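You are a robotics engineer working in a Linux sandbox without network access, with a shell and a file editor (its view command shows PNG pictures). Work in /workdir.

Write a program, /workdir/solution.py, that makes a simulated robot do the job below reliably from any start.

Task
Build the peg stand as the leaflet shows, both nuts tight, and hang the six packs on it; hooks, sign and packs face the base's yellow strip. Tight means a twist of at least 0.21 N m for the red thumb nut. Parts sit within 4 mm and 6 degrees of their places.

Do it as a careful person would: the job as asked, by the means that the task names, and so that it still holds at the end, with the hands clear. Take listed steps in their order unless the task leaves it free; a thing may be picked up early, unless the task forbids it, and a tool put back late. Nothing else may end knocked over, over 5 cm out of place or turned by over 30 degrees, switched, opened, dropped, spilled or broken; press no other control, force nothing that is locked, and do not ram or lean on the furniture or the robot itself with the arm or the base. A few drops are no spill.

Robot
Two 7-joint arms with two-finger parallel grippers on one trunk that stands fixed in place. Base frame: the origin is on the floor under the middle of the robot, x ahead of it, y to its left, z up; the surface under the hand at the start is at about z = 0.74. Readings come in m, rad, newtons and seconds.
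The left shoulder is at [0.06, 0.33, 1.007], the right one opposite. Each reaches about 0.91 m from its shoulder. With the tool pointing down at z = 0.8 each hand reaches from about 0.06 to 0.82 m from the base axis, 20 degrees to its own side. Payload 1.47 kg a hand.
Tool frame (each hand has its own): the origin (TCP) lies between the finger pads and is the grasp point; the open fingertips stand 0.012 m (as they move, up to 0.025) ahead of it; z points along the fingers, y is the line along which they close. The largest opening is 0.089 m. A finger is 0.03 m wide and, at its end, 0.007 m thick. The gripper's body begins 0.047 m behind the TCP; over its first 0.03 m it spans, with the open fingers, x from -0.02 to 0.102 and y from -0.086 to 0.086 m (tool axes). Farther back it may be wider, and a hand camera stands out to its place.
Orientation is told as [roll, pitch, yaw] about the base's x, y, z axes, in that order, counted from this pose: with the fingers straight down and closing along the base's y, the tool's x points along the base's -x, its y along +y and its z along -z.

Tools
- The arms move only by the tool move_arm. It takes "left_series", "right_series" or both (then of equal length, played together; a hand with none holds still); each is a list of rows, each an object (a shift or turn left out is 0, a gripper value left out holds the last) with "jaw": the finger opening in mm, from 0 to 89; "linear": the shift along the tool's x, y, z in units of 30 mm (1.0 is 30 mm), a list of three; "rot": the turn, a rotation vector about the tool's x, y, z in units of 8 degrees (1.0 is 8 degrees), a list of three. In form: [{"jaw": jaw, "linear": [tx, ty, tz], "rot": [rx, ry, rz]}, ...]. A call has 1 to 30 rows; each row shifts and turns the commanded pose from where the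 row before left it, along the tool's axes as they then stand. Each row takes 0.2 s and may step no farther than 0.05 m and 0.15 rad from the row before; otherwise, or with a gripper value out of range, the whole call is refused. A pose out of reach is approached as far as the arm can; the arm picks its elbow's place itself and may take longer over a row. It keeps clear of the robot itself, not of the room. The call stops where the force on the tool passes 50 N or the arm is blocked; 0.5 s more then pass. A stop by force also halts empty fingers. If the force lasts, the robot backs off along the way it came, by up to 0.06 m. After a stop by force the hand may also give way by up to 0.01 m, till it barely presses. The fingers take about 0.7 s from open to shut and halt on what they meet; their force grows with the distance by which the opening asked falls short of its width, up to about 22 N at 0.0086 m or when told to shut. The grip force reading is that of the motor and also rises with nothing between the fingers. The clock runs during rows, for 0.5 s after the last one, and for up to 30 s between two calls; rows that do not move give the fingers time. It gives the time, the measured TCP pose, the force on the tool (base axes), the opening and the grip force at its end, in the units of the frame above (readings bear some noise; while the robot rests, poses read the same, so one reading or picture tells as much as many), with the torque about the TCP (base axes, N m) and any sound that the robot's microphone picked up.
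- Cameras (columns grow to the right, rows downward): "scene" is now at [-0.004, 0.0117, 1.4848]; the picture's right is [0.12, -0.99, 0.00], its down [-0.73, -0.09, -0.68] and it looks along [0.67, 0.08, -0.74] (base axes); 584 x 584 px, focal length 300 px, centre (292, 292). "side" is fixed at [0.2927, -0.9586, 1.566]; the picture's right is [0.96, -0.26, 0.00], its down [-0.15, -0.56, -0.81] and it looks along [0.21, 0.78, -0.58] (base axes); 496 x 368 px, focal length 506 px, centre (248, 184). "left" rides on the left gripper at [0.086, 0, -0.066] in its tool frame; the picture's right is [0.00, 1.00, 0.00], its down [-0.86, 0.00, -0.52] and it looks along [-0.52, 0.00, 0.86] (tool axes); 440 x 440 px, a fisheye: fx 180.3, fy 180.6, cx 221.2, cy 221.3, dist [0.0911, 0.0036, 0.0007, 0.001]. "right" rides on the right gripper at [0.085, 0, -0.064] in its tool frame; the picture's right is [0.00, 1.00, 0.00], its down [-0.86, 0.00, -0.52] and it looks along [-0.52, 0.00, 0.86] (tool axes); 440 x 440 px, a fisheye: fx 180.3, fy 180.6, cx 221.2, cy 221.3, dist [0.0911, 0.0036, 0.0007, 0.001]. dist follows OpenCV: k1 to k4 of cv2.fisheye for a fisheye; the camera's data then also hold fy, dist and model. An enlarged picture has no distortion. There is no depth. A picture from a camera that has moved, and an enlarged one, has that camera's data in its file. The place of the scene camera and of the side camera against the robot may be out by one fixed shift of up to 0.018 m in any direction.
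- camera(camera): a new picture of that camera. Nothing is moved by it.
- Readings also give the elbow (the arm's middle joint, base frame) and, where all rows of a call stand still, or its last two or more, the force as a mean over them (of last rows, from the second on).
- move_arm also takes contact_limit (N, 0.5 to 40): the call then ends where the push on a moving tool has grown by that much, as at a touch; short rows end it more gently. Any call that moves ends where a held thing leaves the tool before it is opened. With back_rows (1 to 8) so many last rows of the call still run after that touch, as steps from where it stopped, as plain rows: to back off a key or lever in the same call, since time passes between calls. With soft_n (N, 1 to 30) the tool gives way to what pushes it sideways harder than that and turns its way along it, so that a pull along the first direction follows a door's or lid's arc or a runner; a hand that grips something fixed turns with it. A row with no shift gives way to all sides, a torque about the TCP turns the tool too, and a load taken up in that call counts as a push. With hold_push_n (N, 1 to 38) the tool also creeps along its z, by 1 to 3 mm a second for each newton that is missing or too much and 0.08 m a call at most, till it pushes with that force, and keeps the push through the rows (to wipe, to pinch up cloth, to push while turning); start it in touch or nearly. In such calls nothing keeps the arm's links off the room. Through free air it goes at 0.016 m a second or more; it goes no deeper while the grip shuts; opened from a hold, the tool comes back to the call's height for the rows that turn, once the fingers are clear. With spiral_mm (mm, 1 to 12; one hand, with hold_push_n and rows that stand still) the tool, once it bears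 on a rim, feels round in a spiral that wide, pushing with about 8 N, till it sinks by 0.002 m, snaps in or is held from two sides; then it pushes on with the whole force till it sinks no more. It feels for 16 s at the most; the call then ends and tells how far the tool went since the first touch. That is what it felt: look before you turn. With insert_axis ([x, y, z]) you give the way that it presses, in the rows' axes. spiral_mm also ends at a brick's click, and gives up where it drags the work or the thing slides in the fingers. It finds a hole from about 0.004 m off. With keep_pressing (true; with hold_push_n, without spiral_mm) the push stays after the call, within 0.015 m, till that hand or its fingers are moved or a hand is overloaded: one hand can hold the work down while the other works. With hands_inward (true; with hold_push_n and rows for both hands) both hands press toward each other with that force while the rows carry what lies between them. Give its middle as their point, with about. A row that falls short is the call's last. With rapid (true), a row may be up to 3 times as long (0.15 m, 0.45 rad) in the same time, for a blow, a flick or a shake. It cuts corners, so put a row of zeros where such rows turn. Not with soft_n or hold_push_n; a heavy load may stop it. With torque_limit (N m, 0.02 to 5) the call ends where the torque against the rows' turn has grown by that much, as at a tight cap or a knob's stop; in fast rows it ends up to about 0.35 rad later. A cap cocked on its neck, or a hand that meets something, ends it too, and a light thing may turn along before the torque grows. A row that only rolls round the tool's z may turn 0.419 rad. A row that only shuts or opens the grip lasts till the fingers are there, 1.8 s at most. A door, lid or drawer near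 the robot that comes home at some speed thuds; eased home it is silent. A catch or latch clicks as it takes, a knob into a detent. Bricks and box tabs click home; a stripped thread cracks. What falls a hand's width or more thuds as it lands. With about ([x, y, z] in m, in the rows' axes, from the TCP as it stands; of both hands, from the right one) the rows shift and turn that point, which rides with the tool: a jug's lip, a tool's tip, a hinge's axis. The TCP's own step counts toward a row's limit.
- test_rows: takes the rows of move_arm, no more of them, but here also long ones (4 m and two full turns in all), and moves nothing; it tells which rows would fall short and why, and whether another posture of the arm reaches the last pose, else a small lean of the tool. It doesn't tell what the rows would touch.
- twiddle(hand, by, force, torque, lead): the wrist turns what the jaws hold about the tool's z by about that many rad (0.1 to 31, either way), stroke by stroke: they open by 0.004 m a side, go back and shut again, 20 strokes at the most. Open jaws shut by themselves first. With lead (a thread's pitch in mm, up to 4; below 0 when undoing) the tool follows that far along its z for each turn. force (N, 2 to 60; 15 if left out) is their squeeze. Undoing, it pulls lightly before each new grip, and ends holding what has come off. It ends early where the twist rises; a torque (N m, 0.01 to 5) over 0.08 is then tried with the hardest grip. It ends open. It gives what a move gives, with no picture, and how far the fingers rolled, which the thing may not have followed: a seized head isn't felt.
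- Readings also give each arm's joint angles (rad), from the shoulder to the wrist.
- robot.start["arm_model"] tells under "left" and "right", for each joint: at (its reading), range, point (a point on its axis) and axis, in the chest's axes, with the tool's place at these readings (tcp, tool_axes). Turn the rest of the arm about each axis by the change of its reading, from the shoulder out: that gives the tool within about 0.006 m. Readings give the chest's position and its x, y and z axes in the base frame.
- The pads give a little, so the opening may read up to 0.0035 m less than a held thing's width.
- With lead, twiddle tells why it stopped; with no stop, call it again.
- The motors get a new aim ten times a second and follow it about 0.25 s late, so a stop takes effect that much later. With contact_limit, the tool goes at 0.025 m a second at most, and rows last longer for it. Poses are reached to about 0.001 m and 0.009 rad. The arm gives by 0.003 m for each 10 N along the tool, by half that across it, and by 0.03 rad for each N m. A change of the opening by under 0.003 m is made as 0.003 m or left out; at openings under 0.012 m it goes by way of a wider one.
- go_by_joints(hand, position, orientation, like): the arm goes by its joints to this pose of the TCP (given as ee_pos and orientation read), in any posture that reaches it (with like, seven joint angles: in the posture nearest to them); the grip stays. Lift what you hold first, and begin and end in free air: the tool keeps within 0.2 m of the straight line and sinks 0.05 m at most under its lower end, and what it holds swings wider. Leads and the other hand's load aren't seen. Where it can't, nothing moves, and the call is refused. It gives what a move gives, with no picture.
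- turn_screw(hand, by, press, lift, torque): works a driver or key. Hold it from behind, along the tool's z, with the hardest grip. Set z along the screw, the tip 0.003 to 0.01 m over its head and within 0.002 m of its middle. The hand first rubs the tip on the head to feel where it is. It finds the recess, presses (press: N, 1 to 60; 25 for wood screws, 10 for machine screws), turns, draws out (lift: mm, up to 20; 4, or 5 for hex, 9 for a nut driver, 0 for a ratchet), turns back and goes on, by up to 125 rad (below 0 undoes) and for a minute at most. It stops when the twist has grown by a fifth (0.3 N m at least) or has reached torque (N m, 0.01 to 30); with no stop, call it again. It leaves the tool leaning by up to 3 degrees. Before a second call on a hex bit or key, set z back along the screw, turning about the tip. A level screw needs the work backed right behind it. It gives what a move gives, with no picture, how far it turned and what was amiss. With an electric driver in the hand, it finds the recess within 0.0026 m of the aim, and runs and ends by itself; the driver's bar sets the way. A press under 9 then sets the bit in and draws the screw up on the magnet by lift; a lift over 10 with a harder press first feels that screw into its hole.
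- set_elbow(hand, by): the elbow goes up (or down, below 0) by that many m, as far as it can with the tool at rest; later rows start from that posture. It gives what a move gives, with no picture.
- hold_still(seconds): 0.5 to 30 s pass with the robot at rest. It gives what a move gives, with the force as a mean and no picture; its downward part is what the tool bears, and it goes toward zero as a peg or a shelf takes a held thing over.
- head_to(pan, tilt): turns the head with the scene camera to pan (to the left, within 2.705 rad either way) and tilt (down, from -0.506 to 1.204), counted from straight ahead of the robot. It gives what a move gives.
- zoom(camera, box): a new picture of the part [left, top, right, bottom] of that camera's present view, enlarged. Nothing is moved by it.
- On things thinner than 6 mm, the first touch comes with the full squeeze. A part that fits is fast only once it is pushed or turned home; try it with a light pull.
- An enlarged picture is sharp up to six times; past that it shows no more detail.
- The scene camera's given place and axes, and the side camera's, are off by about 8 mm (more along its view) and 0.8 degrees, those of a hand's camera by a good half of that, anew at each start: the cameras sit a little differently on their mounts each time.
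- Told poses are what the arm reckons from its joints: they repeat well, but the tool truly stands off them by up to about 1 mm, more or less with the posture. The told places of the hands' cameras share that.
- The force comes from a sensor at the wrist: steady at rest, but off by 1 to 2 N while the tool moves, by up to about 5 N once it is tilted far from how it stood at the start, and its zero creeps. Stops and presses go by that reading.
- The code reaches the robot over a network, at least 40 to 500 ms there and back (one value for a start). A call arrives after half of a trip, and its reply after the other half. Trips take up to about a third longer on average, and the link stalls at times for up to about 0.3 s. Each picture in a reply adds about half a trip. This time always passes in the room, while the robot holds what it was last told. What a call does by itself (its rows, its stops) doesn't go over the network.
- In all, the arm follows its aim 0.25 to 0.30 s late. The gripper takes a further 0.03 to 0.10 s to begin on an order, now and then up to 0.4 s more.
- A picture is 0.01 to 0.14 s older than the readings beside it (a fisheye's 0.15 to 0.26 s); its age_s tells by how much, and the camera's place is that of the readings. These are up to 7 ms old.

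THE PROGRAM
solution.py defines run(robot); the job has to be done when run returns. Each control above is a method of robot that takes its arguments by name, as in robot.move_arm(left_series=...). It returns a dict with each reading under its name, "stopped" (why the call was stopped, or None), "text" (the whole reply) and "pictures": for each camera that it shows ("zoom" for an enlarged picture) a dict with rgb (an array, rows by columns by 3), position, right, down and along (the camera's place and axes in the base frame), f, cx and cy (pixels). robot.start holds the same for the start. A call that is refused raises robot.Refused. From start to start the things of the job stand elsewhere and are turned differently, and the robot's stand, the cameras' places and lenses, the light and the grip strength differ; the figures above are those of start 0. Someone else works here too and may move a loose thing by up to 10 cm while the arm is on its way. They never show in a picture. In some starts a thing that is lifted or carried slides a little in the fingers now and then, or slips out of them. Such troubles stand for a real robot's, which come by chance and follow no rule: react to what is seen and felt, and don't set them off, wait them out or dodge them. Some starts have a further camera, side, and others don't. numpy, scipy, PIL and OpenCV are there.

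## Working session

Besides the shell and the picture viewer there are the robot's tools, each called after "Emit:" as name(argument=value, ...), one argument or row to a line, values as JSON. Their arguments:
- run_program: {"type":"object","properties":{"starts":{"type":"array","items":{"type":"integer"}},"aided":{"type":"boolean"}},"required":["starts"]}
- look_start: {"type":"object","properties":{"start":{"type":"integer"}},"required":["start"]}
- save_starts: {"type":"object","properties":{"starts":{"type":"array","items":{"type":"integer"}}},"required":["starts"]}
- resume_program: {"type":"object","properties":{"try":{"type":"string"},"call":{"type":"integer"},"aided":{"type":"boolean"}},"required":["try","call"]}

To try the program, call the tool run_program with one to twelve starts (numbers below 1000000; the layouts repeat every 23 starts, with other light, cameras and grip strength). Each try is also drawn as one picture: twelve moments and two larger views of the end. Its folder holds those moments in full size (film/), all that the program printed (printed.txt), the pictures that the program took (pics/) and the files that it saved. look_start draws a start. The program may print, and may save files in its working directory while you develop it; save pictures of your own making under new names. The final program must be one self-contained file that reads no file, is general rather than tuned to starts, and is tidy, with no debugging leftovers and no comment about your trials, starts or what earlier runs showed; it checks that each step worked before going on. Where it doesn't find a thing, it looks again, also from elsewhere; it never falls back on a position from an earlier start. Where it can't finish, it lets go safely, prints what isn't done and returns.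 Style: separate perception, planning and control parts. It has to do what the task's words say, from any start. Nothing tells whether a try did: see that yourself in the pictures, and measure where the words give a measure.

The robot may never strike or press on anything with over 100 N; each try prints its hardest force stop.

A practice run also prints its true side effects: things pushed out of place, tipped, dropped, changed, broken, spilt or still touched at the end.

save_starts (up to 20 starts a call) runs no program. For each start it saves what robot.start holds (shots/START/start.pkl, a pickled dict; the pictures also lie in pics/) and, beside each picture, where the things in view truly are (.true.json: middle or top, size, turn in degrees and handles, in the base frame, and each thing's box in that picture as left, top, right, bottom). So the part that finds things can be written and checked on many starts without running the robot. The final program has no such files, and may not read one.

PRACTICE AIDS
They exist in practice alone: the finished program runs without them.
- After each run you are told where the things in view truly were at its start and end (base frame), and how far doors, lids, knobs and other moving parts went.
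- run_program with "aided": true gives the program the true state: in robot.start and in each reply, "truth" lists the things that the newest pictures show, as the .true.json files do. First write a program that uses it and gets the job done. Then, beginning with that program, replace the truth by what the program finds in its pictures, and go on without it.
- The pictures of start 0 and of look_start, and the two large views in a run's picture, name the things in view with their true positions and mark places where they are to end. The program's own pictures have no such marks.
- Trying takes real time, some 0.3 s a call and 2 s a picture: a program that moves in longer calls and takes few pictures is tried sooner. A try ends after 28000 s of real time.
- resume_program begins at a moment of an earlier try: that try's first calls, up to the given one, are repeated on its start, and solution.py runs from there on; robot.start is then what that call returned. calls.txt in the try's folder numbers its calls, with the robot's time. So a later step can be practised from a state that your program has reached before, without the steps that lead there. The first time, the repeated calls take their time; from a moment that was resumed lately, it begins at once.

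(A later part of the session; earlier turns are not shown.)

```bash
cd /workdir && cat src/c_*.py
```

```text
# ---------------------------------------------------------------------------
# Perception: pictures and fitting of shapes to their edges
# ---------------------------------------------------------------------------

HUES = {'red': (1, 13, 0.45), 'wood': (30, 12, 0.28), 'yellow': (53, 11, 0.5),  # hue, its spread, least saturation
        'green': (128, 24, 0.33), 'blue': (220, 22, 0.36), 'pink': (335, 14, 0.24)}
WOBBLE = {'post': 1.0, 'hook': 2.5, 'pack': 2.0, 'nut': 9.0, 'leaflet': 2.0}


class Camera:
    """What has been learnt about a camera: the correction of its told pose and its reading of the grey table."""

    def __init__(self, name):
        self.name, self.mount, self.grey = name, np.eye(4), np.full(3, 125.0)


def ramp(values, level, width):
    return np.clip((values - level) / width + 0.5, 0, 1)


def picture_pose(picture):
    axes = np.column_stack([picture[k] for k in ('right', 'down', 'along')])
    return frame(picture['position'], turn(rotvec(axes)))


class View:
    """One pinhole picture. `screens` are the parts of the robot that may hide things in it."""

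    def __init__(self, camera, picture, screens=()):
        self.camera, self.screens = camera, list(screens)
        self.rgb = np.asarray(picture['rgb'], np.uint8)
        self.smooth = cv2.GaussianBlur(self.rgb.astype(np.float32), (0, 0), 0.8)
        self.told = picture_pose(picture)
        self.f = picture['f']
        self.centre = np.array([picture['cx'], picture['cy']]) - 0.5
        self.size = np.array(self.rgb.shape[1::-1])
        self.error = np.eye(4)
        self._colours = {}

    @property
    def pose(self):
        return self.told @ self.camera.mount @ self.error

    def project(self, points):
        points = np.asarray(points)
        x, y, z = apply(inverse(self.pose), points.reshape(-1, 3)).T
        scale = self.f / np.maximum(z, 1e-3)
        return np.stack([x * scale + self.centre[0], y * scale + self.centre[1]], 1).reshape(*points.shape[:-1], 2)

    def shows(self, pixels, margin=2):
        (u, v), (right, bottom) = np.moveaxis(pixels, -1, 0), self.size - 1 - margin
        return (u >= margin) & (v >= margin) & (u < right) & (v < bottom)

    def sample(self, pixels, image=None):
        image = self.smooth if image is None else image
        listed = pixels.reshape(-1, 2).astype(np.float32)
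        padded = np.vstack([listed, np.zeros((-len(listed) % 256 + 256, 2), np.float32)])
        values = cv2.remap(image, padded.reshape(-1, 256, 2), None, cv2.INTER_LINEAR,
                           borderMode=cv2.BORDER_REPLICATE)
        values = values.reshape((-1,) + image.shape[2:])[:len(listed)]
        return values.reshape(pixels.shape[:-1] + image.shape[2:])

    def hsv(self):
        return cv2.split(cv2.cvtColor((self.smooth / self.camera.grey).astype(np.float32), cv2.COLOR_RGB2HSV))

    def colour(self, name):
        """A picture of how clearly each pixel has the named colour, from 0 to 1."""
        if name not in self._colours:
            hue, saturation, value = self.hsv
            dull = 1 - ramp(saturation, 0.24, 0.1)
            if name in HUES:
                middle, width, least = HUES[name]
                off = np.abs((hue - middle + 180) % 360 - 180)
                share = (1 - ramp(off, width, 6)) * ramp(saturation, least, 0.12) * ramp(value, 0.2, 0.1)
            elif name == 'tinted':
                share = 1 - dull
            elif name == 'goods':
                share = np.max([self.colour(colour) for colour in COLOURS], 0)
            elif name == 'white':
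                share = dull * ramp(value, 1.17, 0.25)
            elif name == 'black':
                share = (1 - ramp(saturation, 0.4, 0.15)) * (1 - ramp(value, 0.6, 0.15))
            else:
                share = dull * ramp(value, 0.62, 0.1) * (1 - ramp(value, 1.35, 0.2))
            self._colours[name] = share.astype(np.float32)
        return self._colours[name]


def hidden(points, eye, bodies, grow):
    """Which points have one of the bodies between them and the eye."""
    blocked = np.zeros(len(points), bool)
    sight = eye - points
    for body in bodies:
        to_middle = body.middle - points
        share = np.clip((to_middle * sight).sum(1) / (sight ** 2).sum(1), 0, 1)
        if not np.any(np.linalg.norm(to_middle - share[:, None] * sight, axis=1) < body.shape.radius + MM):
            continue
        to_local = inverse(body.pose)
        start = apply(to_local, points)[:, None]
        way = apply(to_local, eye) - start
        way[np.abs(way) < 1e-9] = 1e-9
        near = (body.shape.solids[:, 0] - grow - start) / way
        far = (body.shape.solids[:, 1] + grow - start) / way
        enter, leave = np.minimum(near, far).max(2), np.maximum(near, far).min(2)
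        blocked |= ((enter < leave) & (leave > 0) & (enter < 1)).any(1)
    return blocked


class Outline:
    """The edge points of a body that a view should show, with their normals in the picture."""

    def __init__(self, body, view, others=(), margin=3):
        shape, eye = body.shape, view.pose[:3, 3]
        sideways = np.cross(shape.tangents, apply(inverse(body.pose), eye) - shape.points)
        sideways /= np.linalg.norm(sideways, axis=1, keepdims=True) + 1e-12
        local = shape.points + shape.radii[:, None] * sideways
        world = apply(body.pose, local)
        pixels = view.project(world)
        depth = (world - eye) @ view.pose[:3, 2]
        along = view.project(apply(body.pose, local + 0.1 * MM * shape.tangents)) - pixels
        length = np.linalg.norm(along, axis=1) + 1e-12
        keep = np.flatnonzero(view.shows(pixels, margin) & (depth > 0.02)
                              & (length * depth / view.f > 0.025 * MM))
        keep = keep[~hidden(world[keep], eye, [body], -0.2 * MM)]
        keep = keep[~hidden(world[keep], eye, others, -0.3 * MM)]
        keep = keep[~hidden(world[keep], eye, view.screens, 0.0)]
        self.view, self.index = view, keep
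        self.local, self.pixels, self.depth = local[keep], pixels[keep], depth[keep]
        self.normals = along[keep][:, ::-1] * (1, -1) / length[keep, None]

        self.scale = view.f / np.median(self.depth) if len(keep) else 0.0

    def jacobians(self, pose):
        """How the points move along their normals (px) with a twist of the body and of the camera."""
        to_camera = inverse(self.view.pose) @ pose
        seen = apply(to_camera, self.local)
        pull = np.c_[self.normals, -(self.normals * seen[:, :2]).sum(1) / seen[:, 2]] * self.view.f / seen[:, 2:]
        own = pull @ to_camera[:3, :3]
        return np.c_[own, np.cross(self.local, own)], -np.c_[pull, np.cross(seen, pull)]

    def profiles(self, span):
        """The colour's slope, and how clear an edge that makes, at each pixel within span along the normals."""
        steps = np.arange(-span - 1, span + 2.0)
        lanes = self.normals[:, ::-1] * (1, -1)
        spots = self.pixels[:, None] + steps[None, :, None] * self.normals[:, None]
        colour = sum(self.view.sample(spots + k * lanes[:, None]) for k in (-1.5, 0, 1.5)) / 3
        slope = np.linalg.norm(colour[:, 2:] - colour[:, :-2], axis=2)
        return slope, slope / (slope + 6 + 0.1 * colour[:, 1:-1].mean(2))

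    def find_edges(self, reach):
        """Offset along each normal to the likeliest edge within reach (px), and its clarity."""
        span = int(math.ceil(reach)) + 1
        steps = np.arange(-span, span + 1.0)
        slope, clarity = self.profiles(span)
        peak = (slope[:, 1:-1] >= slope[:, :-2]) & (slope[:, 1:-1] > slope[:, 2:])
        merit = peak * clarity[:, 1:-1] ** 2 * np.exp(-(steps[1:-1] / (reach + 0.5)) ** 2)
        best, rows = merit.argmax(1) + 1, np.arange(len(slope))
        low, top, high = (slope[rows, best + k] for k in (-1, 0, 1))
        offset = steps[best] + np.clip(0.5 * (high - low) / (2 * top - low - high + 1e-6), -1, 1)
        return offset, ramp(clarity[rows, best], 0.5, 0.4) * (merit.max(1) > 0)


def play(x=0.0, y=0.0, z=0.0, roll=0.0, pitch=0.0, yaw=0.0, about=UP):
    """How far a pose may be off (mm, degrees) along and about the axes of a frame, as columns of twists."""
    twists = np.kron(np.eye(2), about[:3, :3])
    twists[:3, 3:] = np.cross(about[:3, 3], about[:3, :3].T).T
    return twists * (x * MM, y * MM, z * MM, roll * DEG, pitch * DEG, yaw * DEG)


def level_play(body, side, height=0.0):
    """Play of a thing that lies or stands somewhere and may be off sideways by so many mm."""
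    yaw, lean = min(side * MM / body.shape.radius / DEG, 12), WOBBLE.get(body.kind, 0.0)
    return play(side, side, height, lean, lean, yaw, frame(body.shape.middle, body.pose[:3, :3].T))


MOUNT_PLAY = play(6, 6, 10, 0.8, 0.8, 0.8)
VIEW_PLAY = play(0.4, 0.4, 0.4, 0.05, 0.05, 0.05)


def fit(bodies, plays, views, others=(), cameras=(), reach=(1.5, 1.0, 0.6, 0.5), view_play=VIEW_PLAY):
    """Moves the bodies, the views and the mounts of the given cameras until the edges match.

    Each is drawn toward its pose at the call, as loosely as its play allows. `reach` is how far edges
    are sought in each round (mm). Gives for each body the share of its edges that was found.
    """
    slots = ([(body, 'pose') for body in bodies] + [(view, 'error') for view in views]
             + [(camera, 'mount') for camera in cameras])
    plays = list(plays) + [view_play] * len(views) + [MOUNT_PLAY] * len(cameras)
    anchors = [body.pose for body in bodies] + [np.eye(4)] * (len(slots) - len(bodies))
    state = np.concatenate([np.linalg.pinv(p) @ twist_between(anchor, getattr(*slot))
                            for p, anchor, slot in zip(plays, anchors, slots)])
    support = np.zeros((len(bodies), 2))
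    for metres in np.array(reach) * MM:
        blocks = []
        support[:] = 0
        for (i, body), (j, view) in itertools.product(enumerate(bodies), enumerate(views, len(bodies))):
            line = Outline(body, view, [b for b in list(bodies) + list(others) if b is not body])
            if len(line.index) < 4:
                continue
            pixels = max(metres * line.scale, 1.5)
            offset, clarity = line.find_edges(pixels)
            by_body, by_camera = line.jacobians(body.pose)
            columns = [(i, by_body), (j, by_camera)]
            columns += [(k, by_camera) for k, slot in enumerate(slots) if slot[0] is view.camera]
            jacobian = np.zeros((len(offset), len(state)))
            for k, part in columns:
                jacobian[:, 6 * k:6 * k + 6] = part @ plays[k]
            weight = clarity / (0.25 + (0.15 * MM * line.scale) ** 2) * min(1.0, 40 / len(offset))
            blocks.append((jacobian, offset, weight, np.full(len(offset), max(pixels / 3, 0.6))))
            found = (clarity > 0.25) & (np.abs(offset) < max(1.3, 0.5 * MM * line.scale))
            support[i] += found.sum(), len(found)
        if not blocks:
            break
        jacobian, offset, weight, spread = (np.concatenate(part) for part in zip(*blocks))
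        step = np.zeros(len(state))
        for widen in (2.0, 1.4, 1.0, 1.0):
            robust = weight / (1 + ((offset - jacobian @ step) / (widen * spread)) ** 2) ** 2
            normal = jacobian.T @ (jacobian * robust[:, None]) + np.eye(len(state))
            step = np.linalg.solve(normal, jacobian.T @ (robust * offset) - state)
        state += step
        for slot, p, part in zip(slots, plays, step.reshape(-1, 6)):
            setattr(*slot, nudged(getattr(*slot), p @ part))
    return support[:, 0] / np.maximum(support[:, 1], 12)


def likeness(shape, poses, views, others=None):
    """How well the colours in the views agree with the shape at each pose, up to 1.

    With `others`, marks that they or the robot hide at the first pose are left out.
    """
    poses = np.reshape(poses, (-1, 4, 4)).astype(np.float32)
    if not shape.marks:
        return np.zeros(len(poses))
    colours, points, weights, faces, other_faces = (np.array(column) for column in zip(*shape.marks))
    always = ~faces.any(1)
    signed = np.column_stack([np.maximum(weights, 0), np.maximum(-weights, 0)])
    found, sought = np.zeros((2, len(poses), 2))
    for view, first in itertools.product(views, range(0, len(poses), 4000)):
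        part = slice(first, first + 4000)
        axes, places = poses[part, :3, :3], poses[part, :3, 3]
        pixels = view.project(points @ axes.swapaxes(1, 2) + places[:, None])
        to_eye = np.einsum('nij,ni->nj', axes, view.pose[:3, 3] - places) - shape.middle
        counted = view.shows(pixels) & (always | ((to_eye @ faces.T > 0) != (to_eye @ other_faces.T > 0)))
        if others is not None:
            counted &= ~hidden(apply(poses[0], points), view.pose[:3, 3], list(others) + view.screens, -MM)
        shown = np.zeros(counted.shape)
        for name in set(colours):
            shown[:, colours == name] = view.sample(pixels[:, colours == name], view.colour(name))
        found[part] += (shown * counted) @ signed
        sought[part] += counted @ signed
    return found / np.maximum(sought, 0.3 * signed.sum(0) + 1e-9) @ (1.0, -0.8)


SCATTER = np.vstack([np.zeros(6), np.random.default_rng(0).uniform(-1, 1, (2500, 6))])


def snap(body, freedom, views, others=(), rounds=3):
    """Tries poses all over the freedom, then ever closer round the best, and moves the body there."""
    others = [b for b in others if b is not body]
    for shrink in 0.4 ** np.arange(rounds):
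        twists = shrink * SCATTER @ freedom.T
        merit, total = np.zeros(len(twists)), 1e-9
        for view in views:
            line = Outline(body, view, others)
            if len(line.index) < 4:
                continue
            moves = twists @ line.jacobians(body.pose)[0].T
            span = int(min(np.abs(moves).max(), 120)) + 2
            blur = max(moves.std() / 6, 1.0)
            profile = ramp(line.profiles(span)[1], 0.5, 0.4).astype(np.float32)
            profile = cv2.dilate(profile, np.ones((1, 2 * int(blur / 2) + 1), np.uint8))
            profile = cv2.GaussianBlur(profile, (2 * int(1.5 * blur) + 1, 1), blur / 2)
            columns = np.clip(np.rint(moves).astype(int) + span, 0, 2 * span)
            merit += profile[np.arange(len(profile)), columns].sum(1)
            total += len(profile)
        poses = np.tile(np.eye(4), (len(twists), 1, 1))
        poses[:, :3, :3], poses[:, :3, 3] = turn(twists[:, 3:]), twists[:, :3]
        poses = body.pose @ poses
        merit = merit / total - 0.01 * shrink * (SCATTER ** 2) @ freedom.any(0)
        best = np.argsort(-merit)[:400]
        body.pose = poses[best[np.argmax(merit[best] + 0.5 * likeness(body.shape, poses[best], views, others))]]


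def learn_grey(views, points):
    """Sets the camera's grey from the dull colours at these points of the table."""
    pixels = [view.project(points) for view in views]
    colours = np.vstack([view.sample(p[view.shows(p)]) for view, p in zip(views, pixels)])
    colours = colours[np.ptp(colours, axis=1) < 0.25 * colours.max(1)]
    order = np.argsort(colours.sum(1))
    views[0].camera.grey = np.median(colours[order[len(order) // 2:len(order) * 3 // 4]], axis=0)


def grid(xs, ys, step):
    x, y = np.meshgrid(np.arange(*xs, step), np.arange(*ys, step), indexing='ij')
    return np.stack([x.ravel(), y.ravel(), np.full(x.size, TABLE_Z)], 1)


def vote(shape, view, places, rests, claimed, count):
    """The likeliest distinct poses of a shape that rests at one of the places, but not in claimed pixels."""
    main = np.array([mark.point for mark in shape.marks if mark.weight > 0 and mark.colour == shape.colour])
    free = view.colour(shape.colour) * ~claimed
    steps = 4 * int(np.clip(shape.radius / 0.007, 4, 24))
    poses = [np.zeros((0, 4, 4))]
    size = 1 + 2 * int(0.4 * np.ptp(main, axis=0).max() * view.f / np.linalg.norm(view.pose[:3, 3] - places.mean(0)))
    around = cv2.blur(free, (size, size))
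    for rest in rests:
        repeats = shape.folds if abs(rest[2, 2]) > 0.99 else 1
        near = places[view.sample(view.project(places + apply(rest, main).mean(0) * EZ), around) > 0.03]
        for yaw in np.arange(steps // repeats) * 2 * math.pi / steps:
            turned = spin(EZ, yaw) @ rest
            pixels = view.project(near[:, None] + apply(turned, main[np.linspace(0, len(main) - 1, 7).astype(int)]))
            likely = near[(view.sample(pixels, free) * view.shows(pixels)).mean(1) > 0.45]
            poses.append(moved(np.tile(turned, (len(likely), 1, 1)), likely))
    poses = np.concatenate(poses)
    merit, chosen = likeness(shape, poses, [view]) + 0.12 * (poses[:, 2, 2] > 0.99), []
    middles = poses[:, :3, :3] @ shape.middle + poses[:, :3, 3]
    while len(chosen) < count and len(poses) and merit.max() > 0.2:
        best = merit.argmax()
        chosen.append(poses[best])
        if shape.folds > 4:
            alike = poses[:, :3, 2] @ poses[best, :3, 2] > 0.85
        else:
            alike = np.einsum('nij,ij->n', poses[:, :3, :3], poses[best, :3, :3]) > 2.4
        merit[alike & (np.linalg.norm(middles - middles[best], axis=1) < 0.025)] = 0
    return chosen


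def silhouettes(view, bodies):
    """The pixels that the bodies cover."""
    mask = np.zeros(view.rgb.shape[:2], np.uint8)
    for body in bodies:
        corners = apply(body.pose, body.shape.corners()).reshape(-1, 8, 3)
        for box in corners[((corners - view.pose[:3, 3]) @ view.pose[:3, 2]).min(1) > 0.01]:
            cv2.fillConvexPoly(mask, cv2.convexHull(np.rint(view.project(box)).astype(np.int32)), 1)
    return mask > 0


def locate(shape, guess, views, others, side, height=0.0, rough=False):
    """A body of this shape fitted to the views near the guess, and how well it matches them, up to 1."""
    body = Body(shape, guess)
    if rough:
        snap(body, level_play(body, side, height), views, others, rounds=1)
    snap(body, level_play(body, side, height), views, others)
    support = fit([body], [level_play(body, side / 2, height / 2)], views, others, view_play=play())[0]
    merit = (support + 2 * likeness(shape, body.pose, views, others)[0]) / 3
    return body, max(merit, support) if shape.kind in ('post', 'hook') else merit
```

```bash
cd /workdir && cat src/d_*.py src/e_*.py
```

```text
# ---------------------------------------------------------------------------
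# Perception: what stands where
# ---------------------------------------------------------------------------

FIXTURES = ('board', 'tray', 'leaflet')
FLOORS = {'board': 12 * MM, 'tray': 4 * MM, 'base': SOCKET_FLOOR * MM}
HOMES = {'post': ('board', [mm(x, 80, 12) for x in (-45, 45)]),
         'hook': ('board', [mm(x, 0, 43) for x in (-60, 0, 60)]),
         'pack': ('tray', [mm(x, y, 4) for x, y in TRAY_PLACES])}
WORK_AREA = ((0.2, 0.95), (-0.6, 0.62))
CELL = 2.5 * MM
MAP_POINTS = grid(*WORK_AREA, CELL).reshape(len(np.arange(*WORK_AREA[0], CELL)), -1, 3)
FOUND = 0.5


class Mishap(Exception):
    """A step did not go as planned; the scene has to be looked at anew."""


class World:
    """What is known about the things on the table."""

    def __init__(self):
        self.bodies = []
        self.clutter = np.zeros(MAP_POINTS.shape[:2], np.uint8)

    def one(self, kind):
        return next((body for body in self.bodies if body.kind == kind), None)

    def mounted(self, slot):
        if not slot.hosts:
            return self.one('base')
        return next((body for body in self.bodies if body.slot is slot), None)

    def loose(self, shape):
        return [body for body in self.bodies if body.shape is shape and body.slot is None]

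    def others(self, *left_out):
        return [body for body in self.bodies if body not in left_out]

    def forget(self, body):
        self.bodies = self.others(body)

    def lacks(self, shape):
        wanted = max(1, sum(slot.shape is shape for slot in STEPS))
        return wanted - sum(body.shape is shape for body in self.bodies)

    def put_base(self, pose):
        """Moves the base together with all that is mounted on it."""
        base = self.one('base')
        shift = pose @ inverse(base.pose)
        for body in self.bodies:
            if body is base or body.slot:
                body.pose = shift @ body.pose

    def goal(self, slot):
        """Where a slot's part belongs, going by the parts that carry it."""
        hosts = [self.mounted(host) for host in slot.hosts]
        if hosts[0].kind != 'post':
            return hosts[0].pose @ inverse(slot.hosts[0].pose) @ slot.pose
        studs = np.array([apply(post.pose, (STUD_TIP - SOCKET_FLOOR - 8) * MM * EZ) for post in hosts])
        across = studs[1] - studs[0] if len(studs) > 1 else self.one('base').pose[:3, 0]
        return flat(*studs.mean(0)[:2], TABLE_Z + slot.pose[2, 3], math.atan2(across[1], across[0]))

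    def homes(self, shape):
        """The places in which a part of this kind is supplied."""
        kind, places = HOMES.get(shape.kind, (None, ()))
        holder = self.one(kind)
        if holder is None:
            return []
        return [holder.pose @ place @ spin(EZ, math.pi * k) for place in places for k in range(holder.shape.folds)]

    def on_floor(self, points):
        """The points set onto the table, or onto the board, tray or base where these cover it."""
        points = np.array(points)
        points[:, 2] = TABLE_Z
        for body in self.bodies:
            if body.kind in FLOORS:
                local = apply(inverse(body.pose), points)[:, :2]
                low, high = body.shape.solids[0, :, :2]
                points[np.all((local > low) & (local < high), 1), 2] += FLOORS[body.kind]
        return points

    def room_map(self, bodies):
        """For each cell of the table, how far it lies from these bodies, from clutter and from the table's rim."""
        taken = self.clutter.copy()
        for box in (box for body in bodies for box in body.corners.reshape(-1, 8, 3)):
            cv2.fillConvexPoly(taken, cv2.convexHull(np.stack(cells(box)[::-1], 1).astype(np.int32)), 1)
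        return cv2.distanceTransform(1 - taken, cv2.DIST_L2, 5) * CELL


def cells(points):
    """The rows and columns of the table's map in which the points lie."""
    index = np.rint((points[..., :2] - MAP_POINTS[0, 0, :2]) / CELL).astype(int)
    return tuple(np.moveaxis(np.clip(index, 0, np.array(MAP_POINTS.shape[:2]) - 1), -1, 0))


class Survey:
    """Brings the world up to date from a picture of much of the table."""

    def __init__(self, world, view):
        self.world, self.view = world, view

    def run(self):
        self.track()
        self.complete()

    def complete(self):
        """Looks for all that is missing, the large things first."""
        for kind in ('base', *FIXTURES):
            self.seek(SHAPES[kind], self.votes)
        parts = [*PACKS.values(), *(SHAPES[kind] for kind in ('bar', 'sign', 'post', 'hook', 'nut'))]
        for guesses, shape in itertools.product((self.homes, self.homes, self.votes), parts):
            self.seek(shape, guesses)

    def exposed(self, body):
        """The share of a body that the picture should show."""
        points = apply(body.pose, body.shape.points[::4])
        screens = self.world.others(body) + self.view.screens
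        return np.mean(self.view.shows(self.view.project(points))
                       & ~hidden(points, self.view.pose[:3, 3], screens, -MM))

    def track(self):
        """Follows things that have shifted a little, and forgets those that are gone from their places."""
        for body in list(self.world.bodies):
            if body.slot is not None or self.exposed(body) < 0.5:
                continue
            seen, merit = locate(body.shape, body.pose, [self.view], self.world.others(body), 7)
            if merit < 0.7 * FOUND:
                self.world.forget(body)
            elif merit > FOUND and np.abs(seen.corners - body.corners).max() > 5 * MM and body.kind != 'nut':
                if body.kind == 'base':
                    self.world.put_base(seen.pose)
                body.pose = seen.pose

    def seek(self, shape, guesses):
        """Adds missing things of a shape from among the guessed poses."""
        if self.world.lacks(shape) > 0:
            rough = guesses == self.votes and shape.radius > 0.1
            found = [locate(shape, guess, [self.view], self.world.bodies, 20 if rough else 9, rough=rough)
                     for guess in guesses(shape) if self.has_room(Body(shape, guess), 12 * MM)]
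            for body, merit in sorted(found, key=lambda pair: 0.08 * min(lean_of(pair[0].pose), 1) - pair[1]):
                if merit > FOUND and self.world.lacks(shape) > 0 and self.has_room(body, 6 * MM):
                    self.world.bodies.append(body)

    def has_room(self, body, overlap):
        """Whether the body could be there without sticking in another thing."""
        others = [other for other in self.world.bodies if (body.kind, other.kind) != ('post', 'board')]
        return body.clearance(others) > -overlap and all(
            np.linalg.norm(other.middle - body.middle) > 0.015 for other in others)

    def homes(self, shape):
        homes = self.world.homes(shape)
        if shape.kind != 'pack':
            return homes
        return [home for home in homes if likeness(shape, home, [self.view], self.world.bodies)[0] > 0.2]

    def votes(self, shape):
        if not shape.marks:
            return []
        large = shape.kind in FIXTURES or shape.kind == 'base'
        xs, ys = WORK_AREA
        places = grid((xs[0], xs[1] + 0.2 * large), ys, (12 if large else 4 if shape.kind == 'nut' else 6) * MM)
        claims = [body for body in self.world.bodies if body.kind not in FLOORS or body.shape.colour == shape.colour]
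        poses = vote(shape, self.view, places if large else self.world.on_floor(places), shape.rests + shape.leans,
                     silhouettes(self.view, claims + self.view.screens), 4 if large else 8)
        return poses + [pose @ spin(EZ, math.pi) for pose in poses[:1] if shape.kind == 'sign']

    def map_clutter(self):
        """Marks the cells that are not bare table, though no known thing covers them, and all before its edge."""
        pixels = self.view.project(MAP_POINTS)
        known = cv2.dilate(silhouettes(self.view, self.world.bodies).astype(np.uint8), np.ones((15, 15), np.uint8))
        clutter = self.view.sample(pixels, self.view.colour('table') + known) < 0.5
        clutter = cv2.morphologyEx(clutter.astype(np.uint8), cv2.MORPH_OPEN, np.ones((2, 2), np.uint8))
        middle = np.abs(MAP_POINTS[0, :, 1]) < 0.25
        nearest = min(cells(body.corners)[0].min() for body in self.world.bodies)
        edge = max(np.flatnonzero(clutter[:nearest, middle].mean(1) > 0.4), default=0)
        clutter[:edge + 3] = clutter[-1] = clutter[:, [0, -1]] = 1
        self.world.clutter = clutter


class Observer:
    """Takes the pictures and measures things in them."""

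    def __init__(self, rig, world):
        self.rig, self.world = rig, world
        self.cameras = {name: Camera(name) for name in ('scene', 'left', 'right')}
        self.overview = None

    def hand_view(self, arm, points, margin):
        """An enlarged picture of the points from a hand's camera, or None if they lie outside its field."""
        camera, lens = self.cameras[arm.name], arm.lens
        local = apply(inverse(arm.pose @ arm.eye @ camera.mount), np.reshape(points, (-1, 3)))
        sideways = np.linalg.norm(local[:, :2], axis=1, keepdims=True) + 1e-9
        angle = np.arctan2(sideways, local[:, 2:])
        bent = angle * np.polyval([*lens['dist'][::-1], 1], np.minimum(angle, 1.2) ** 2)
        if angle.min() > 62 * DEG:
            return None
        pixels = lens['f'] * bent * local[:, :2] / sideways + (lens['cx'], lens['cy'])
        size = lens['rgb'].shape[0]
        box = square_box(pixels, size, lens['f'] * margin / np.linalg.norm(local, axis=1).min(), 0.3 * size, 0.1 * size)
        fingers = Body(hand_shape(round(arm.width), whole=False), arm.pose)
        return View(camera, self.rig.zoom(arm.name, box), [fingers])

    def scene_view(self, point, margin):
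        """An enlarged picture of a point from the head, or None if the robot is in the way."""
        eye, screens = self.overview.pose[:3, 3], self.rig.limbs()
        if hidden(np.array([point]), eye, screens, 0.0)[0]:
            return None
        size = self.overview.size[0]
        box = square_box(self.overview.project([point]), size, self.overview.f * margin / np.linalg.norm(eye - point))
        return View(self.cameras['scene'], self.rig.zoom('scene', box), screens)

    def table_view(self):
        """The whole work area, put together from two enlarged pictures."""
        if self.overview is None:
            self.overview = View(self.cameras['scene'], self.rig.picture('scene'))
        (near, far), _ = WORK_AREA
        (u, top), (_, bottom) = self.overview.project([(far, 0, TABLE_Z + 0.15), (near, 0, TABLE_Z)])
        side = min(bottom - top, self.overview.size[0] / 2.2)
        left, right = (self.rig.zoom('scene', (x, top, x + side, top + side)) for x in (u - side, u))
        rgb = np.hstack([left['rgb'], right['rgb']])
        return View(self.cameras['scene'], {**left, 'rgb': rgb}, self.rig.limbs())

    def first_survey(self):
        """Finds things roughly, while the cameras' mounts are not known yet."""
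        view = self.table_view()
        learn_grey([view], grid((0.45, 0.8), (-0.25, 0.25), 0.01))
        Survey(self.world, view).run()
        return view

    def calibrate(self, table_view, hand_views):
        """Learns how each camera truly sits from what they all see of the base, and finds things anew."""
        base = self.world.one('base')
        for name in ('left', 'right'):
            learn_grey([view for view in hand_views if view.camera.name == name],
                       base.position + grid((-0.3, 0.15), (-0.25, 0.25), 0.01) * (1, 1, 0))
        views, cameras = [table_view, *hand_views], list(self.cameras.values())
        for view in views:
            seen, others = base.at(base.pose), self.world.others(base)
            snap(seen, play(35, 35, yaw=3), [view], others)
            snap(seen, play(5, 5, 12, 1, 1, 1), [view], others)
            fit([seen], [play(10, 10, 10, 1, 1, 1)], [view], others, reach=(3, 2, 1, 1), view_play=play())
            view.error = inverse(view.pose) @ base.pose @ inverse(seen.pose) @ view.pose
        fit([base], [play(30, 30, yaw=3)], views, self.world.others(base), cameras, reach=(1.5, 1.5, 1, 1))
        for _ in range(2):
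            self.world.bodies = [base]
            Survey(self.world, table_view).complete()
            marks = [body for body in self.world.bodies if body.kind in ('base', 'bar', 'sign', 'board')]
            support = fit(marks, [level_play(body, 6) for body in marks], views, self.world.others(*marks), cameras,
                          reach=(3, 2, 1.2, 0.8, 0.6))
        Survey(self.world, table_view).map_clutter()
        return support[0] > 0.35

    def survey(self):
        Survey(self.world, self.table_view()).run()

    def search(self, arm, point):
        """Looks for missing things round a point with a hand's camera."""
        Survey(self.world, self.hand_view(arm, point, 0.2)).run()

    def close_views(self, arm, points, margin):
        """Pictures of each point from the hand and from the head, as far as they see it."""
        views = [view for point in points
                 for view in (self.hand_view(arm, point, margin), self.scene_view(point, margin))]
        return [view for view in views if view]

    def inspect(self, arm, body):
        """Measures a loose thing from close by. Gives how far it is from where it was thought to be."""
        views = [view for view in [self.hand_view(arm, body.corners, 0.014)] if view]
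        guesses = [body.pose]
        if body.kind == 'nut' and views:
            views += [view for view in [self.scene_view(body.middle, 0.03)] if view]
            places = self.world.on_floor(body.middle + grid((-0.02, 0.02), (-0.02, 0.02), 2 * MM) * (1, 1, 0))
            guesses += vote(body.shape, views[0], places, body.shape.rests + body.shape.leans,
                            silhouettes(views[0], views[0].screens), 6)
        found = [locate(body.shape, guess, views, self.world.others(body), 8, 0.5) for guess in guesses]
        seen, merit = max(found, key=lambda pair: pair[1])
        if merit < 0.8 * FOUND:
            self.world.forget(body)
            raise Mishap(f'the {body.kind} is not where it was')
        before, body.pose = body.pose, seen.pose
        return before

    def examine(self, arm, views, slide):
        """Measures how the held thing sits in the fingers, given that it may have slid by so many mm."""
        held = arm.held
        pads = inverse(held.pose) @ arm.pose @ mm(z=fingertip(arm.grip.width) - 6)
        gravity = play(z=slide, about=frame(axes=held.pose[:3, :3].T))
        loose = play(3, 0.3, 0, 0.4, 6, 0.4, pads) + gravity
        snap(held, loose, views, self.world.bodies)
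        support = fit([held], [0.4 * loose], views, self.world.others(held))[0]
        arm.offset = inverse(arm.pose) @ held.pose
        return support

    def align(self, arm, slot):
        """Measures a slot's seat and the held part together. Gives the pose in which the part belongs."""
        goal = self.world.goal(slot)
        views = self.close_views(arm, apply(goal, slot.foci), 0.04)
        hosts = [self.world.mounted(host) for host in slot.hosts]
        self.examine(arm, views, 14)
        seat, others = Body(slot.seat, goal), self.world.others(*hosts)
        snap(seat, level_play(seat, 7), views, others)
        measured = [host.at(seat.pose @ inverse(goal) @ host.pose) for host in hosts]
        support = fit(measured, [level_play(host, 2, 0.3) for host in measured], views, others)
        if support.mean() < 0.25:
            raise Mishap(f'the place of the {slot.name} is not to be seen')
        for host, seen in zip(hosts, measured):
            if host.kind == 'base':
                self.world.put_base(seen.pose)
            host.pose = seen.pose
        return self.world.goal(slot)

    def confirm(self, arm, part, slot):
        """Whether the part that was let go sits in its slot."""
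        goal = self.world.goal(slot)
        views = self.close_views(arm, [apply(goal, part.shape.middle)], min(part.shape.radius + 0.015, 0.16))
        seen, merit = locate(part.shape, goal, views, self.world.others(part), 6, 2)
        part.pose = seen.pose
        return merit > 0.7 * FOUND and np.linalg.norm(seen.middle - apply(goal, part.shape.middle)) < 5 * MM


def square_box(pixels, size, margin, largest=math.inf, border=0.0):
    """A square round the pixels that lies inside the border of a picture of this size."""
    low, high = np.clip([pixels.min(0), pixels.max(0)], border, size - border)
    half = float(np.clip((high - low).max() / 2 + margin, size / 12, min(largest, size / 2 - border)))
    middle = np.clip((low + high) / 2, half + border, size - half - border)
    return (*(middle - half), *(middle + half))
```

```bash
cd /workdir && cat src/f_*.py
```

```text
# ---------------------------------------------------------------------------
# Planning: reach and routes
# ---------------------------------------------------------------------------

WRIST_BACK, WRIST_OFFSET, ARM_LENGTH = 0.247, 0.076, 0.649
TWIST_RANGE = (-15 * DEG, 375 * DEG)
LEAST_REACH, CRUISE_CLEARANCE, HAND_PAD = 0.010, 0.028, 2.0


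def wrist_from_shoulder(arm, tools):
    return tools[..., :3, 3] - WRIST_BACK * tools[..., :3, 2] - arm.shoulder


def reach_margin(arm, tools):
    """How far each tool pose lies inside the arm's range."""
    wrist = wrist_from_shoulder(arm, tools)
    along = (wrist * tools[..., :3, 2]).sum(-1)
    across = np.sqrt(np.maximum((wrist ** 2).sum(-1) - along ** 2, 0))
    return np.minimum(ARM_LENGTH - np.hypot(across - WRIST_OFFSET, along), wrist[..., 0] - 0.13)


def bearing(arm, tools):
    wrist = wrist_from_shoulder(arm, tools)
    return np.arctan2(wrist[..., 1], wrist[..., 0])


def stance_of(tool):
    """A tool pose as six numbers: its position, the swing of the fingers from straight down, and its yaw."""
    axis = np.cross(-EZ, tool[:3, 2])
    swing = axis / np.sinc(math.acos(np.clip(-tool[2, 2], -1, 1)) / math.pi)
    return np.r_[tool[:3, 3], swing[:2], yaw_of(turn(-swing) @ tool[:3, :3] @ FINGERS_DOWN)]


def tools_of(stances):
    stances = np.reshape(stances, (-1, 6))
    tools = np.tile(np.eye(4), (len(stances), 1, 1))
    tools[:, :3, 3] = stances[:, :3]
    tools[:, :3, :3] = turn(stances[:, 3:] * (1, 1, 0)) @ turn(stances[:, 3:] * (0, 0, 1)) @ FINGERS_DOWN
    return tools


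def present_stance(arm):
    """The arm's stance, with the yaw wound as far as the wrist's last joint is."""
    stance = stance_of(arm.pose)
    expected = bearing(arm, arm.pose) + arm.sign * (arm.joints[6] + 195 * DEG)
    stance[5] = expected + wrap(stance[5] - expected)
    return stance


def within_reach(arm, stance, margin):
    """The stance drawn toward the shoulder until it has this margin."""
    stance = np.array(stance)
    for _ in range(4):
        short = max(0.0, margin - reach_margin(arm, tools_of(stance))[0])
        stance[:2] -= short * unit(stance[:2] - (0.35, 0.7 * arm.shoulder[1]))
    return stance


def outlines(arm, start, end):
    """Rough ways from one stance to another, as lists of stances."""
    yield [start, end]
    lowest, rng = max(start[2], end[2]), np.random.default_rng(1)
    for height in lowest + np.array([0.0, 0.025, 0.055, 0.09, 0.13, 0.18, 0.24]):
        up, down = (within_reach(arm, np.r_[s[:2], height, s[3:]], 0.015) for s in (start, end))
        yield [start, up, down, end]
        for _ in range(10):
            middle = np.r_[rng.uniform((0.3, -0.2), (0.62, 0.2)) + (0, 0.4 * arm.shoulder[1]), height, 0, 0, 0]
            turn_from, turn_to = (within_reach(arm, np.r_[middle[:3], s[3:]], 0.02) for s in (start, end))
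            yield [start, up, turn_from, turn_to, down, end]
            yield [start, up, (turn_from + turn_to) / 2, down, end]


def stance_lengths(stances):
    steps = np.diff(stances, axis=0)
    return np.hypot(np.linalg.norm(steps[:, :3], axis=1), 0.16 * np.linalg.norm(steps[:, 3:], axis=1))


def routes(arm, target, obstacles):
    """Ways for the tool to a pose that keep it and its load clear of the obstacles, the best first."""
    start, end = present_stance(arm), stance_of(target)
    boxes = hand_shape(round(arm.width), HAND_PAD).solids

    def clearance(tools):
        room = separation(tools, boxes, obstacles, CRUISE_CLEARANCE)
        if arm.held:
            room = np.minimum(room, separation(tools @ arm.offset, arm.held.shape.solids, obstacles, CRUISE_CLEARANCE))
        return room

    ends, queue = clearance(np.array([arm.pose, target])), []
    for winding in range(-2, 3):
        wound = end + (0, 0, 0, 0, 0, 2 * math.pi * winding)
        twist = arm.sign * (wound[5] - bearing(arm, target))
        if TWIST_RANGE[0] < twist < TWIST_RANGE[1]:
            strain = 0.5 * max(0.0, abs(twist - math.pi) - 160 * DEG)
            queue += [(stance_lengths(way).sum() + strain, False, way) for way in outlines(arm, start, wound)]
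    while queue:
        queue.sort(key=lambda entry: -entry[0])
        cost, checked, way = queue.pop()
        if checked:
            yield way
            continue
        stances = np.vstack([start] + [np.linspace(a, b, 2 + int(length / 0.012))[1:]
                                       for a, b, length in zip(way, way[1:], stance_lengths(way)) if length > MM])
        tools, gone = tools_of(stances), np.r_[0, np.cumsum(stance_lengths(stances))]
        margin = reach_margin(arm, tools)
        if margin.min() < min(LEAST_REACH, margin[0], margin[-1]) - 2 * MM:
            continue
        room, from_ends = clearance(tools), np.array([gone, gone[-1] - gone])
        if np.all(room >= np.minimum((ends[:, None] - 1.5 * MM + 0.1 * from_ends).min(0), 0.008)):
            wanted = np.minimum((ends[:, None] + 0.6 * from_ends).min(0), CRUISE_CLEARANCE)
            queue.append((cost + 6 * np.maximum(wanted - room, 0).sum(), True, [*tools_of(stances), target]))


def parking(arm):
    """A pose beside the work area, with the upper arm upright and the wrist wound as it is, but off its stops."""
    outward = arm.sign * 30 * DEG
    twist = np.clip(arm.sign * (present_stance(arm)[5] - bearing(arm, arm.pose)), 60 * DEG, 290 * DEG)
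    return frame(arm.shoulder + (0.47 * math.cos(outward), 0.47 * math.sin(outward), 0.06),
                 tool_axes(outward + arm.sign * twist))


def plain_posture(arm):
    """Rough joint angles that hold the present pose with the elbow right above the line to the wrist."""
    outward = bearing(arm, arm.pose)
    twist = np.clip(arm.sign * (present_stance(arm)[5] - outward), 10 * DEG, 350 * DEG)
    return [-arm.sign * outward, 0.0, 0.0, 1.8, 0.0, 1.4, twist - math.pi]


def vantage(arm, point, yaw, height, obstacles):
    """A pose from which the hand's camera looks down at a point, facing along the yaw, or as near as it gets."""
    back = 0.6 * (height + 0.065) - 0.086
    stance = np.r_[point[:2] - back * np.array([math.cos(yaw), math.sin(yaw)]), point[2] + height, 0, 0, yaw]
    stance[0] = max(stance[0], 0.3)
    for _ in range(20):
        tool = tools_of(within_reach(arm, stance, 0.03))[0]
        if Body(hand_shape(89, HAND_PAD), tool).clearance(obstacles, 0.05) > 0.04:
            break
        stance[:3] += (-0.01, 0, 0.012)
    return tool


# ---------------------------------------------------------------------------
# Planning: grips, relays and the place of the base
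# ---------------------------------------------------------------------------

HOP_COST, STEEPEST = 2.5, 62 * DEG
LIFT = [mm(z=35)]
Hop = collections.namedtuple('Hop', 'arm grip part source target final')


def way_out(shape, poses, tools, grip):
    """The shift that takes the open fingers off a thing and clear of it."""
    across, along = tools[..., :3, 1], tools[..., :3, 2]
    away = EZ - across[..., 2:] * across - along
    away /= np.linalg.norm(away, axis=-1, keepdims=True) + 1e-9
    tips = tools[..., :3, 3] + fingertip(grip.width) * MM * along
    lowest = (tips * away).sum(-1) - 15 * MM * np.abs((tools[..., :3, 0] * away).sum(-1))
    corners = shape.corners() @ poses[..., :3, :3].swapaxes(-1, -2) + poses[..., None, :3, 3]
    return away * ((corners * away[..., None, :]).sum(-1).max(-1) - lowest + 12 * MM)[..., None]


def reach_cost(arm, tools):
    """The cost of working through the tool poses (..., step, 4, 4) with an arm; endless out of reach."""
    margin = reach_margin(arm, tools).min(-1)
    first = tools[..., 0, :, :]
    twist = arm.sign * (np.arctan2(-first[..., 0, 1], first[..., 1, 1]) - bearing(arm, first))
    cost = (1.5 * np.clip(1 - margin / 0.04, 0, 1) + 0.5 * np.clip(1 - np.abs(wrap(twist)) / (45 * DEG), 0, 1)
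            + 3 * np.maximum(-arm.sign * first[..., 1, 3] - 0.08, 0))
    return np.where(margin > LEAST_REACH, cost, np.inf)


def grip_options(shape, poses, entry, obstacles, arms=()):
    """Each grip's cost at each pose, whatever the arm, and the tool poses that it passes through there.

    `entry` is the thing's way in, as shifts in its own axes, or None for straight up and down.
    """
    poses = np.reshape(poses, (-1, 4, 4))
    ways = [raised(poses, 0.035)] if entry is None else [poses @ step for step in entry[:2]]
    costs = np.full((len(poses), len(shape.grips)), np.inf)
    tools = np.zeros((*costs.shape, 3 + len(ways), 4, 4))
    for g, grip in enumerate(shape.grips):
        at = poses @ grip.pose
        out = way_out(shape, poses, at, grip)
        tools[:, g] = np.stack([at, moved(at, out / 2), moved(at, out)] + [way @ grip.pose for way in ways], 1)
        costs[:, g] = grip.cost + 0.7 * (np.arccos(np.clip(-at[:, 2, 2], -1, 1)) / (45 * DEG)) ** 2
    costs[-tools[:, :, 0, 2, 2] < math.cos(STEEPEST)] = np.inf
    if arms:
        costs[np.all([np.isinf(reach_cost(arm, tools)) for arm in arms], 0)] = np.inf
    for width, opening in {(grip.width, grip.opening) for grip in shape.grips}:
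        alike = np.array([(grip.width, grip.opening) == (width, opening) for grip in shape.grips])
        tightest = np.full(costs.shape, 4 * MM)
        for step, jaw in [(0, width), (0, opening), (1, opening), (2, opening)] + [(3 + k, width) for k in range(len(ways))]:
            open_ = np.isfinite(costs) & alike & (tightest > 0.3 * MM)
            room = separation(tools[open_][:, step], hand_shape(jaw, HAND_PAD).solids, obstacles, 4 * MM)
            tightest[open_] = np.minimum(tightest[open_], room)
        costs += np.where(tightest > 0.3 * MM, 1 - tightest / (4 * MM), np.inf)
    return costs, tools


def grip_costs(arms, shape, poses, entry, obstacles):
    """The cost of each grip with each arm at each pose, as (pose, arm, grip)."""
    costs, tools = grip_options(shape, poses, entry, obstacles, arms)
    return np.stack([costs + reach_cost(arm, tools) for arm in arms], 1)


def slot_bias(slot):
    """Rules out the grips with which a slot cannot be filled: a nut is turned from above, a pack led from the front."""
    fits = {'nut': lambda grip: grip.cost == 0, 'pack': lambda grip: grip.pose[1, 0] < 0}.get(slot.shape.kind)
    return np.array([0.0 if fits is None or fits(grip) else np.inf for grip in slot.shape.grips])


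def takings(arms, part, obstacles):
    """The poses in which a part may be gripped and the costs of the grips there.

    A part with rockings may be gripped aslant: it tips over into the line of the closing fingers.
    """
    twins = part.shape.twins(part.pose)
    sources = np.array([*twins, *(part.pose @ rocking for rocking in part.shape.rockings)])
    costs = grip_costs(arms, part.shape, sources, None, obstacles)
    costs[len(twins):] += 1.2
    return sources, costs


def finger_room(world, arms, part):
    """Where the fingers will need to be to grip the other things that lie about."""
    fingers = []
    for body in world.others(part):
        if body.slot is None and body.kind in ('bar', 'sign', 'nut'):
            sources, costs = takings(arms, body, world.others(body, part) + [TABLE])
            k, _, g = np.unravel_index(costs.argmin(), costs.shape)
            grip = body.shape.grips[g]
            reach = grip.opening / 2 + 9
            fingers.append(Body(block('fingers', (-12, 12), (-reach, reach), (0, 20)), sources[k] @ grip.pose))
    return fingers


def resting_places(shape, room_map, wishes):
    """Poses in which a part can be set down on the table near the wished points, and the room round each."""
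    places, found = grid(*WORK_AREA, 0.005), {}
    places = places[room_map[cells(places)] > 0.012]
    for r, rest in enumerate(shape.rests if shape.kind == 'nut' else shape.rests[:1]):
        repeats = shape.folds if abs(rest[2, 2]) > 0.99 else 1
        for k in range(math.ceil(12 / repeats)):
            turned = spin(EZ, k * 30 * DEG) @ rest
            rim = np.unique(np.round(apply(turned, shape.points)[:, :2] / 0.004), axis=0) * 0.004
            room = np.minimum(room_map[cells(places[:, None, :2] + rim)].min(1), 0.05)
            for wish in wishes:
                best = np.argmax(6 * room - np.linalg.norm(places[:, :2] - wish[:2], axis=1) - (room < 0.006))
                if room[best] >= 0.006:
                    found[r, k, best] = moved(turned, places[best]), room[best]
    return [pose for pose, _ in found.values()], np.array([room for _, room in found.values()])


RELAY_RISK = {'post': 3.0, 'bar': 0.5, 'sign': 0.5, 'hook': 2.0, 'nut': 0.0, 'pack': 0.5}


def plan_transfer(world, arms, part, slot, goal, relays, keep_out=()):
    """The cheapest way to bring a part to its slot, if need be by setting it down and gripping it anew.

    With bodies to keep out of, it is set down clear of them first. Gives the whole cost and the first hop.
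    """
    shape, others = part.shape, world.others(part)
    sources, take = takings(arms, part, others + [TABLE])
    targets = goals = shape.twins(goal)
    give = grip_costs(arms, shape, goals, slot.entry, others + [TABLE]) + slot_bias(slot)
    if relays:
        others += keep_out[-1:]
        room_map = world.room_map([*others, *keep_out, *finger_room(world, arms, part)])
        wishes = [np.array([0.35, 0.0]), (part.position + goal[:3, 3]) / 2, part.position]
        spots, room = resting_places(shape, room_map, wishes[:2 if shape.kind == 'nut' else 3])
        drops = np.array([0, 3, 6] if shape.kind == 'nut' else [0]) * MM
        laid = np.array([[shape.twins(raised(spot, drop)) for spot in spots] for drop in drops])
        laid = laid.reshape(len(drops), len(spots), shape.folds, 4, 4)
        costs = grip_costs(arms, shape, laid, None, others + [TABLE]).reshape(*laid.shape[:3], *give.shape[1:])
        take_up, set_down = costs[0].min(1), costs + 150 * drops[:, None, None, None, None] + RELAY_RISK[shape.kind]
        set_down += np.maximum(1 - room / 0.02, 0)[:, None, None, None]
        onward = np.full(len(spots), np.inf)
        for _ in range(3):
            best = np.minimum(give.min(0), (set_down.min((0, 2)) + onward[:, None, None]).min(0, initial=np.inf))
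            onward = (take_up + best).min((1, 2)) + HOP_COST
        set_down = (set_down + onward[:, None, None, None]).reshape(-1, *give.shape[1:])
        give = np.concatenate([give + (np.inf if keep_out else 0), set_down])
        targets = np.concatenate([goals, laid.reshape(-1, 4, 4)])
    total = take.min(0) + give.min(0)
    a, g = np.unravel_index(total.argmin(), total.shape)
    source = sources[take[:, a, g].argmin()]
    turning = np.arccos(np.clip((np.einsum('nij,ij->n', targets[:, :3, :3], source[:3, :3]) - 1) / 2, -1, 1))
    target = (give[:, a, g] + 0.1 * turning).argmin()
    return total[a, g], Hop(arms[a], shape.grips[g], part, source, targets[target], target < len(goals))


def plan_step(world, arms, slot):
    """The next hop toward filling a slot, or None if no loose part can be brought there."""
    goal, parts = world.goal(slot), world.loose(slot.shape)
    plans = [plan_transfer(world, arms, part, slot, goal, False) for part in parts]
    if min((cost for cost, _ in plans), default=np.inf) > 2 * HOP_COST:
        plans += [plan_transfer(world, arms, part, slot, goal, True) for part in parts]
    cost, hop = min(plans, key=lambda plan: plan[0], default=(np.inf, None))
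    return hop if np.isfinite(cost) else None


def plan_clearing(world, arms, parts, sweep):
    """A hop that takes one of the parts out of the way of the base's sweep, or None."""
    plans = []
    for part in parts:
        slot = next(slot for slot in STEPS if slot.shape is part.shape)
        plans.append(plan_transfer(world, arms, part, slot, sweep[-1].pose @ slot.pose, True, sweep))
    cost, hop = min(plans, key=lambda plan: plan[0])
    return hop if np.isfinite(cost) else None


def build_costs(world, arms, shifts):
    """What it would cost to do all steps with the base moved by each of the shifts."""
    base, total = world.one('base'), np.zeros(len(shifts))
    stand, supply = [base, TABLE], {}
    for slot in STEPS[1:]:
        shape, goal = slot.shape, base.pose @ slot.pose
        if shape not in supply:
            supply[shape] = [takings(arms, part, world.others(part) + [TABLE])[1].min(0) for part in world.loose(shape)]
        costs, tools = grip_options(shape, shape.twins(goal)[::max(1, shape.folds // 4)], slot.entry, stand)
        costs += slot_bias(slot)
        usable = np.nonzero(np.isfinite(costs))
        tools = shifts[:, None, None] @ tools[usable]
        give = np.stack([costs[usable] + reach_cost(arm, tools) for arm in arms], 1)
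        cost = give.min((1, 2), initial=np.inf) + HOP_COST + RELAY_RISK[shape.kind]
        for take in sorted(supply[shape], key=lambda costs: -costs.min())[:1]:
            if np.isfinite(take.min()):
                cost = np.minimum(cost, (give + take[:, usable[1]] - take.min()).min((1, 2), initial=np.inf))
        total += np.minimum(cost, 100)
        stand.append(Body(shape, goal))
    return total


Drag = collections.namedtuple('Drag', 'target grips clearing')


def plan_drag(world, arms):
    """Where to pull the base with both hands so that all steps are in easy reach; None if it may stay."""
    base = world.one('base')
    steps = np.array(list(itertools.product(np.arange(-0.24, 0.001, 0.015), np.arange(-0.09, 0.1, 0.03),
                                            np.arange(-45, 46, 15) * DEG)))
    targets = np.array([flat(*(base.position + (x, y, 0)), yaw_of(base.pose) + yaw) for x, y, yaw in steps])
    sweeps = np.array([[blend(base.pose, target, share) for share in (0.2, 0.4, 0.6, 0.8, 1)] for target in targets])

    def swept_room(bodies):
        return separation(sweeps, base.shape.solids, bodies, 0.02).reshape(len(targets), -1).min(1)

    fixtures = [body for body in world.bodies if body.kind in FIXTURES]
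    movable = world.others(base, *fixtures)
    free = swept_room(fixtures) > min(0.012, base.clearance(fixtures) - MM)
    room_map = world.room_map([])
    free &= np.array([room_map[cells(apply(target, base.shape.points[::4]))].min() > 0.012 for target in targets])
    blocked = np.array([swept_room([body]) < min(0.015, base.clearance([body]) - MM) for body in movable])
    effort = 2.5 + 8 * np.hypot(steps[:, 0], steps[:, 1]) + 1.5 * np.abs(steps[:, 2]) + 3.0 * blocked.sum(0)
    choices = np.flatnonzero(free)
    costs = build_costs(world, arms, np.concatenate([targets[choices] @ inverse(base.pose), [UP]]))
    obstacles = world.others(base) + [TABLE]
    start = grip_costs(arms, base.shape, base.pose, None, obstacles)[0]
    for k in np.argsort(costs[:-1] + effort[choices])[:40]:
        choice = choices[k]
        if costs[k] + effort[choice] >= costs[-1]:
            break
        blockers = [body for body, row in zip(movable, blocked) if row[choice]]
        sweep = [base.at(pose) for pose in sweeps[choice]]
        holds = start + grip_costs(arms, base.shape, targets[choice], None, world.others(base, *blockers) + [TABLE])[0]
        pairs = [(holds[0, i] + holds[1, j], i, j) for i, j in itertools.product(*map(np.flatnonzero, np.isfinite(holds)))
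                 if hands_apart(arms, [base.shape.grips[i], base.shape.grips[j]], (base.pose, targets[choice]))]
        clearing = plan_clearing(world, arms, blockers, sweep) if pairs and blockers else None
        if pairs and (clearing or not blockers):
            return Drag(targets[choice], [base.shape.grips[i] for i in min(pairs)[1:]], clearing)
    return None


def hands_apart(arms, grips, poses):
    """Whether two hands on the base keep clear of each other, with the arms uncrossed."""
    shape = hand_shape(grips[0].opening, 8.0)
    for pose in poses:
        left, right = (pose @ grip.pose for grip in grips)
        if left[1, 3] < right[1, 3] - 0.06 or Body(shape, left).clearance([Body(shape, right)]) < 0.02:
            return False
    return True
```

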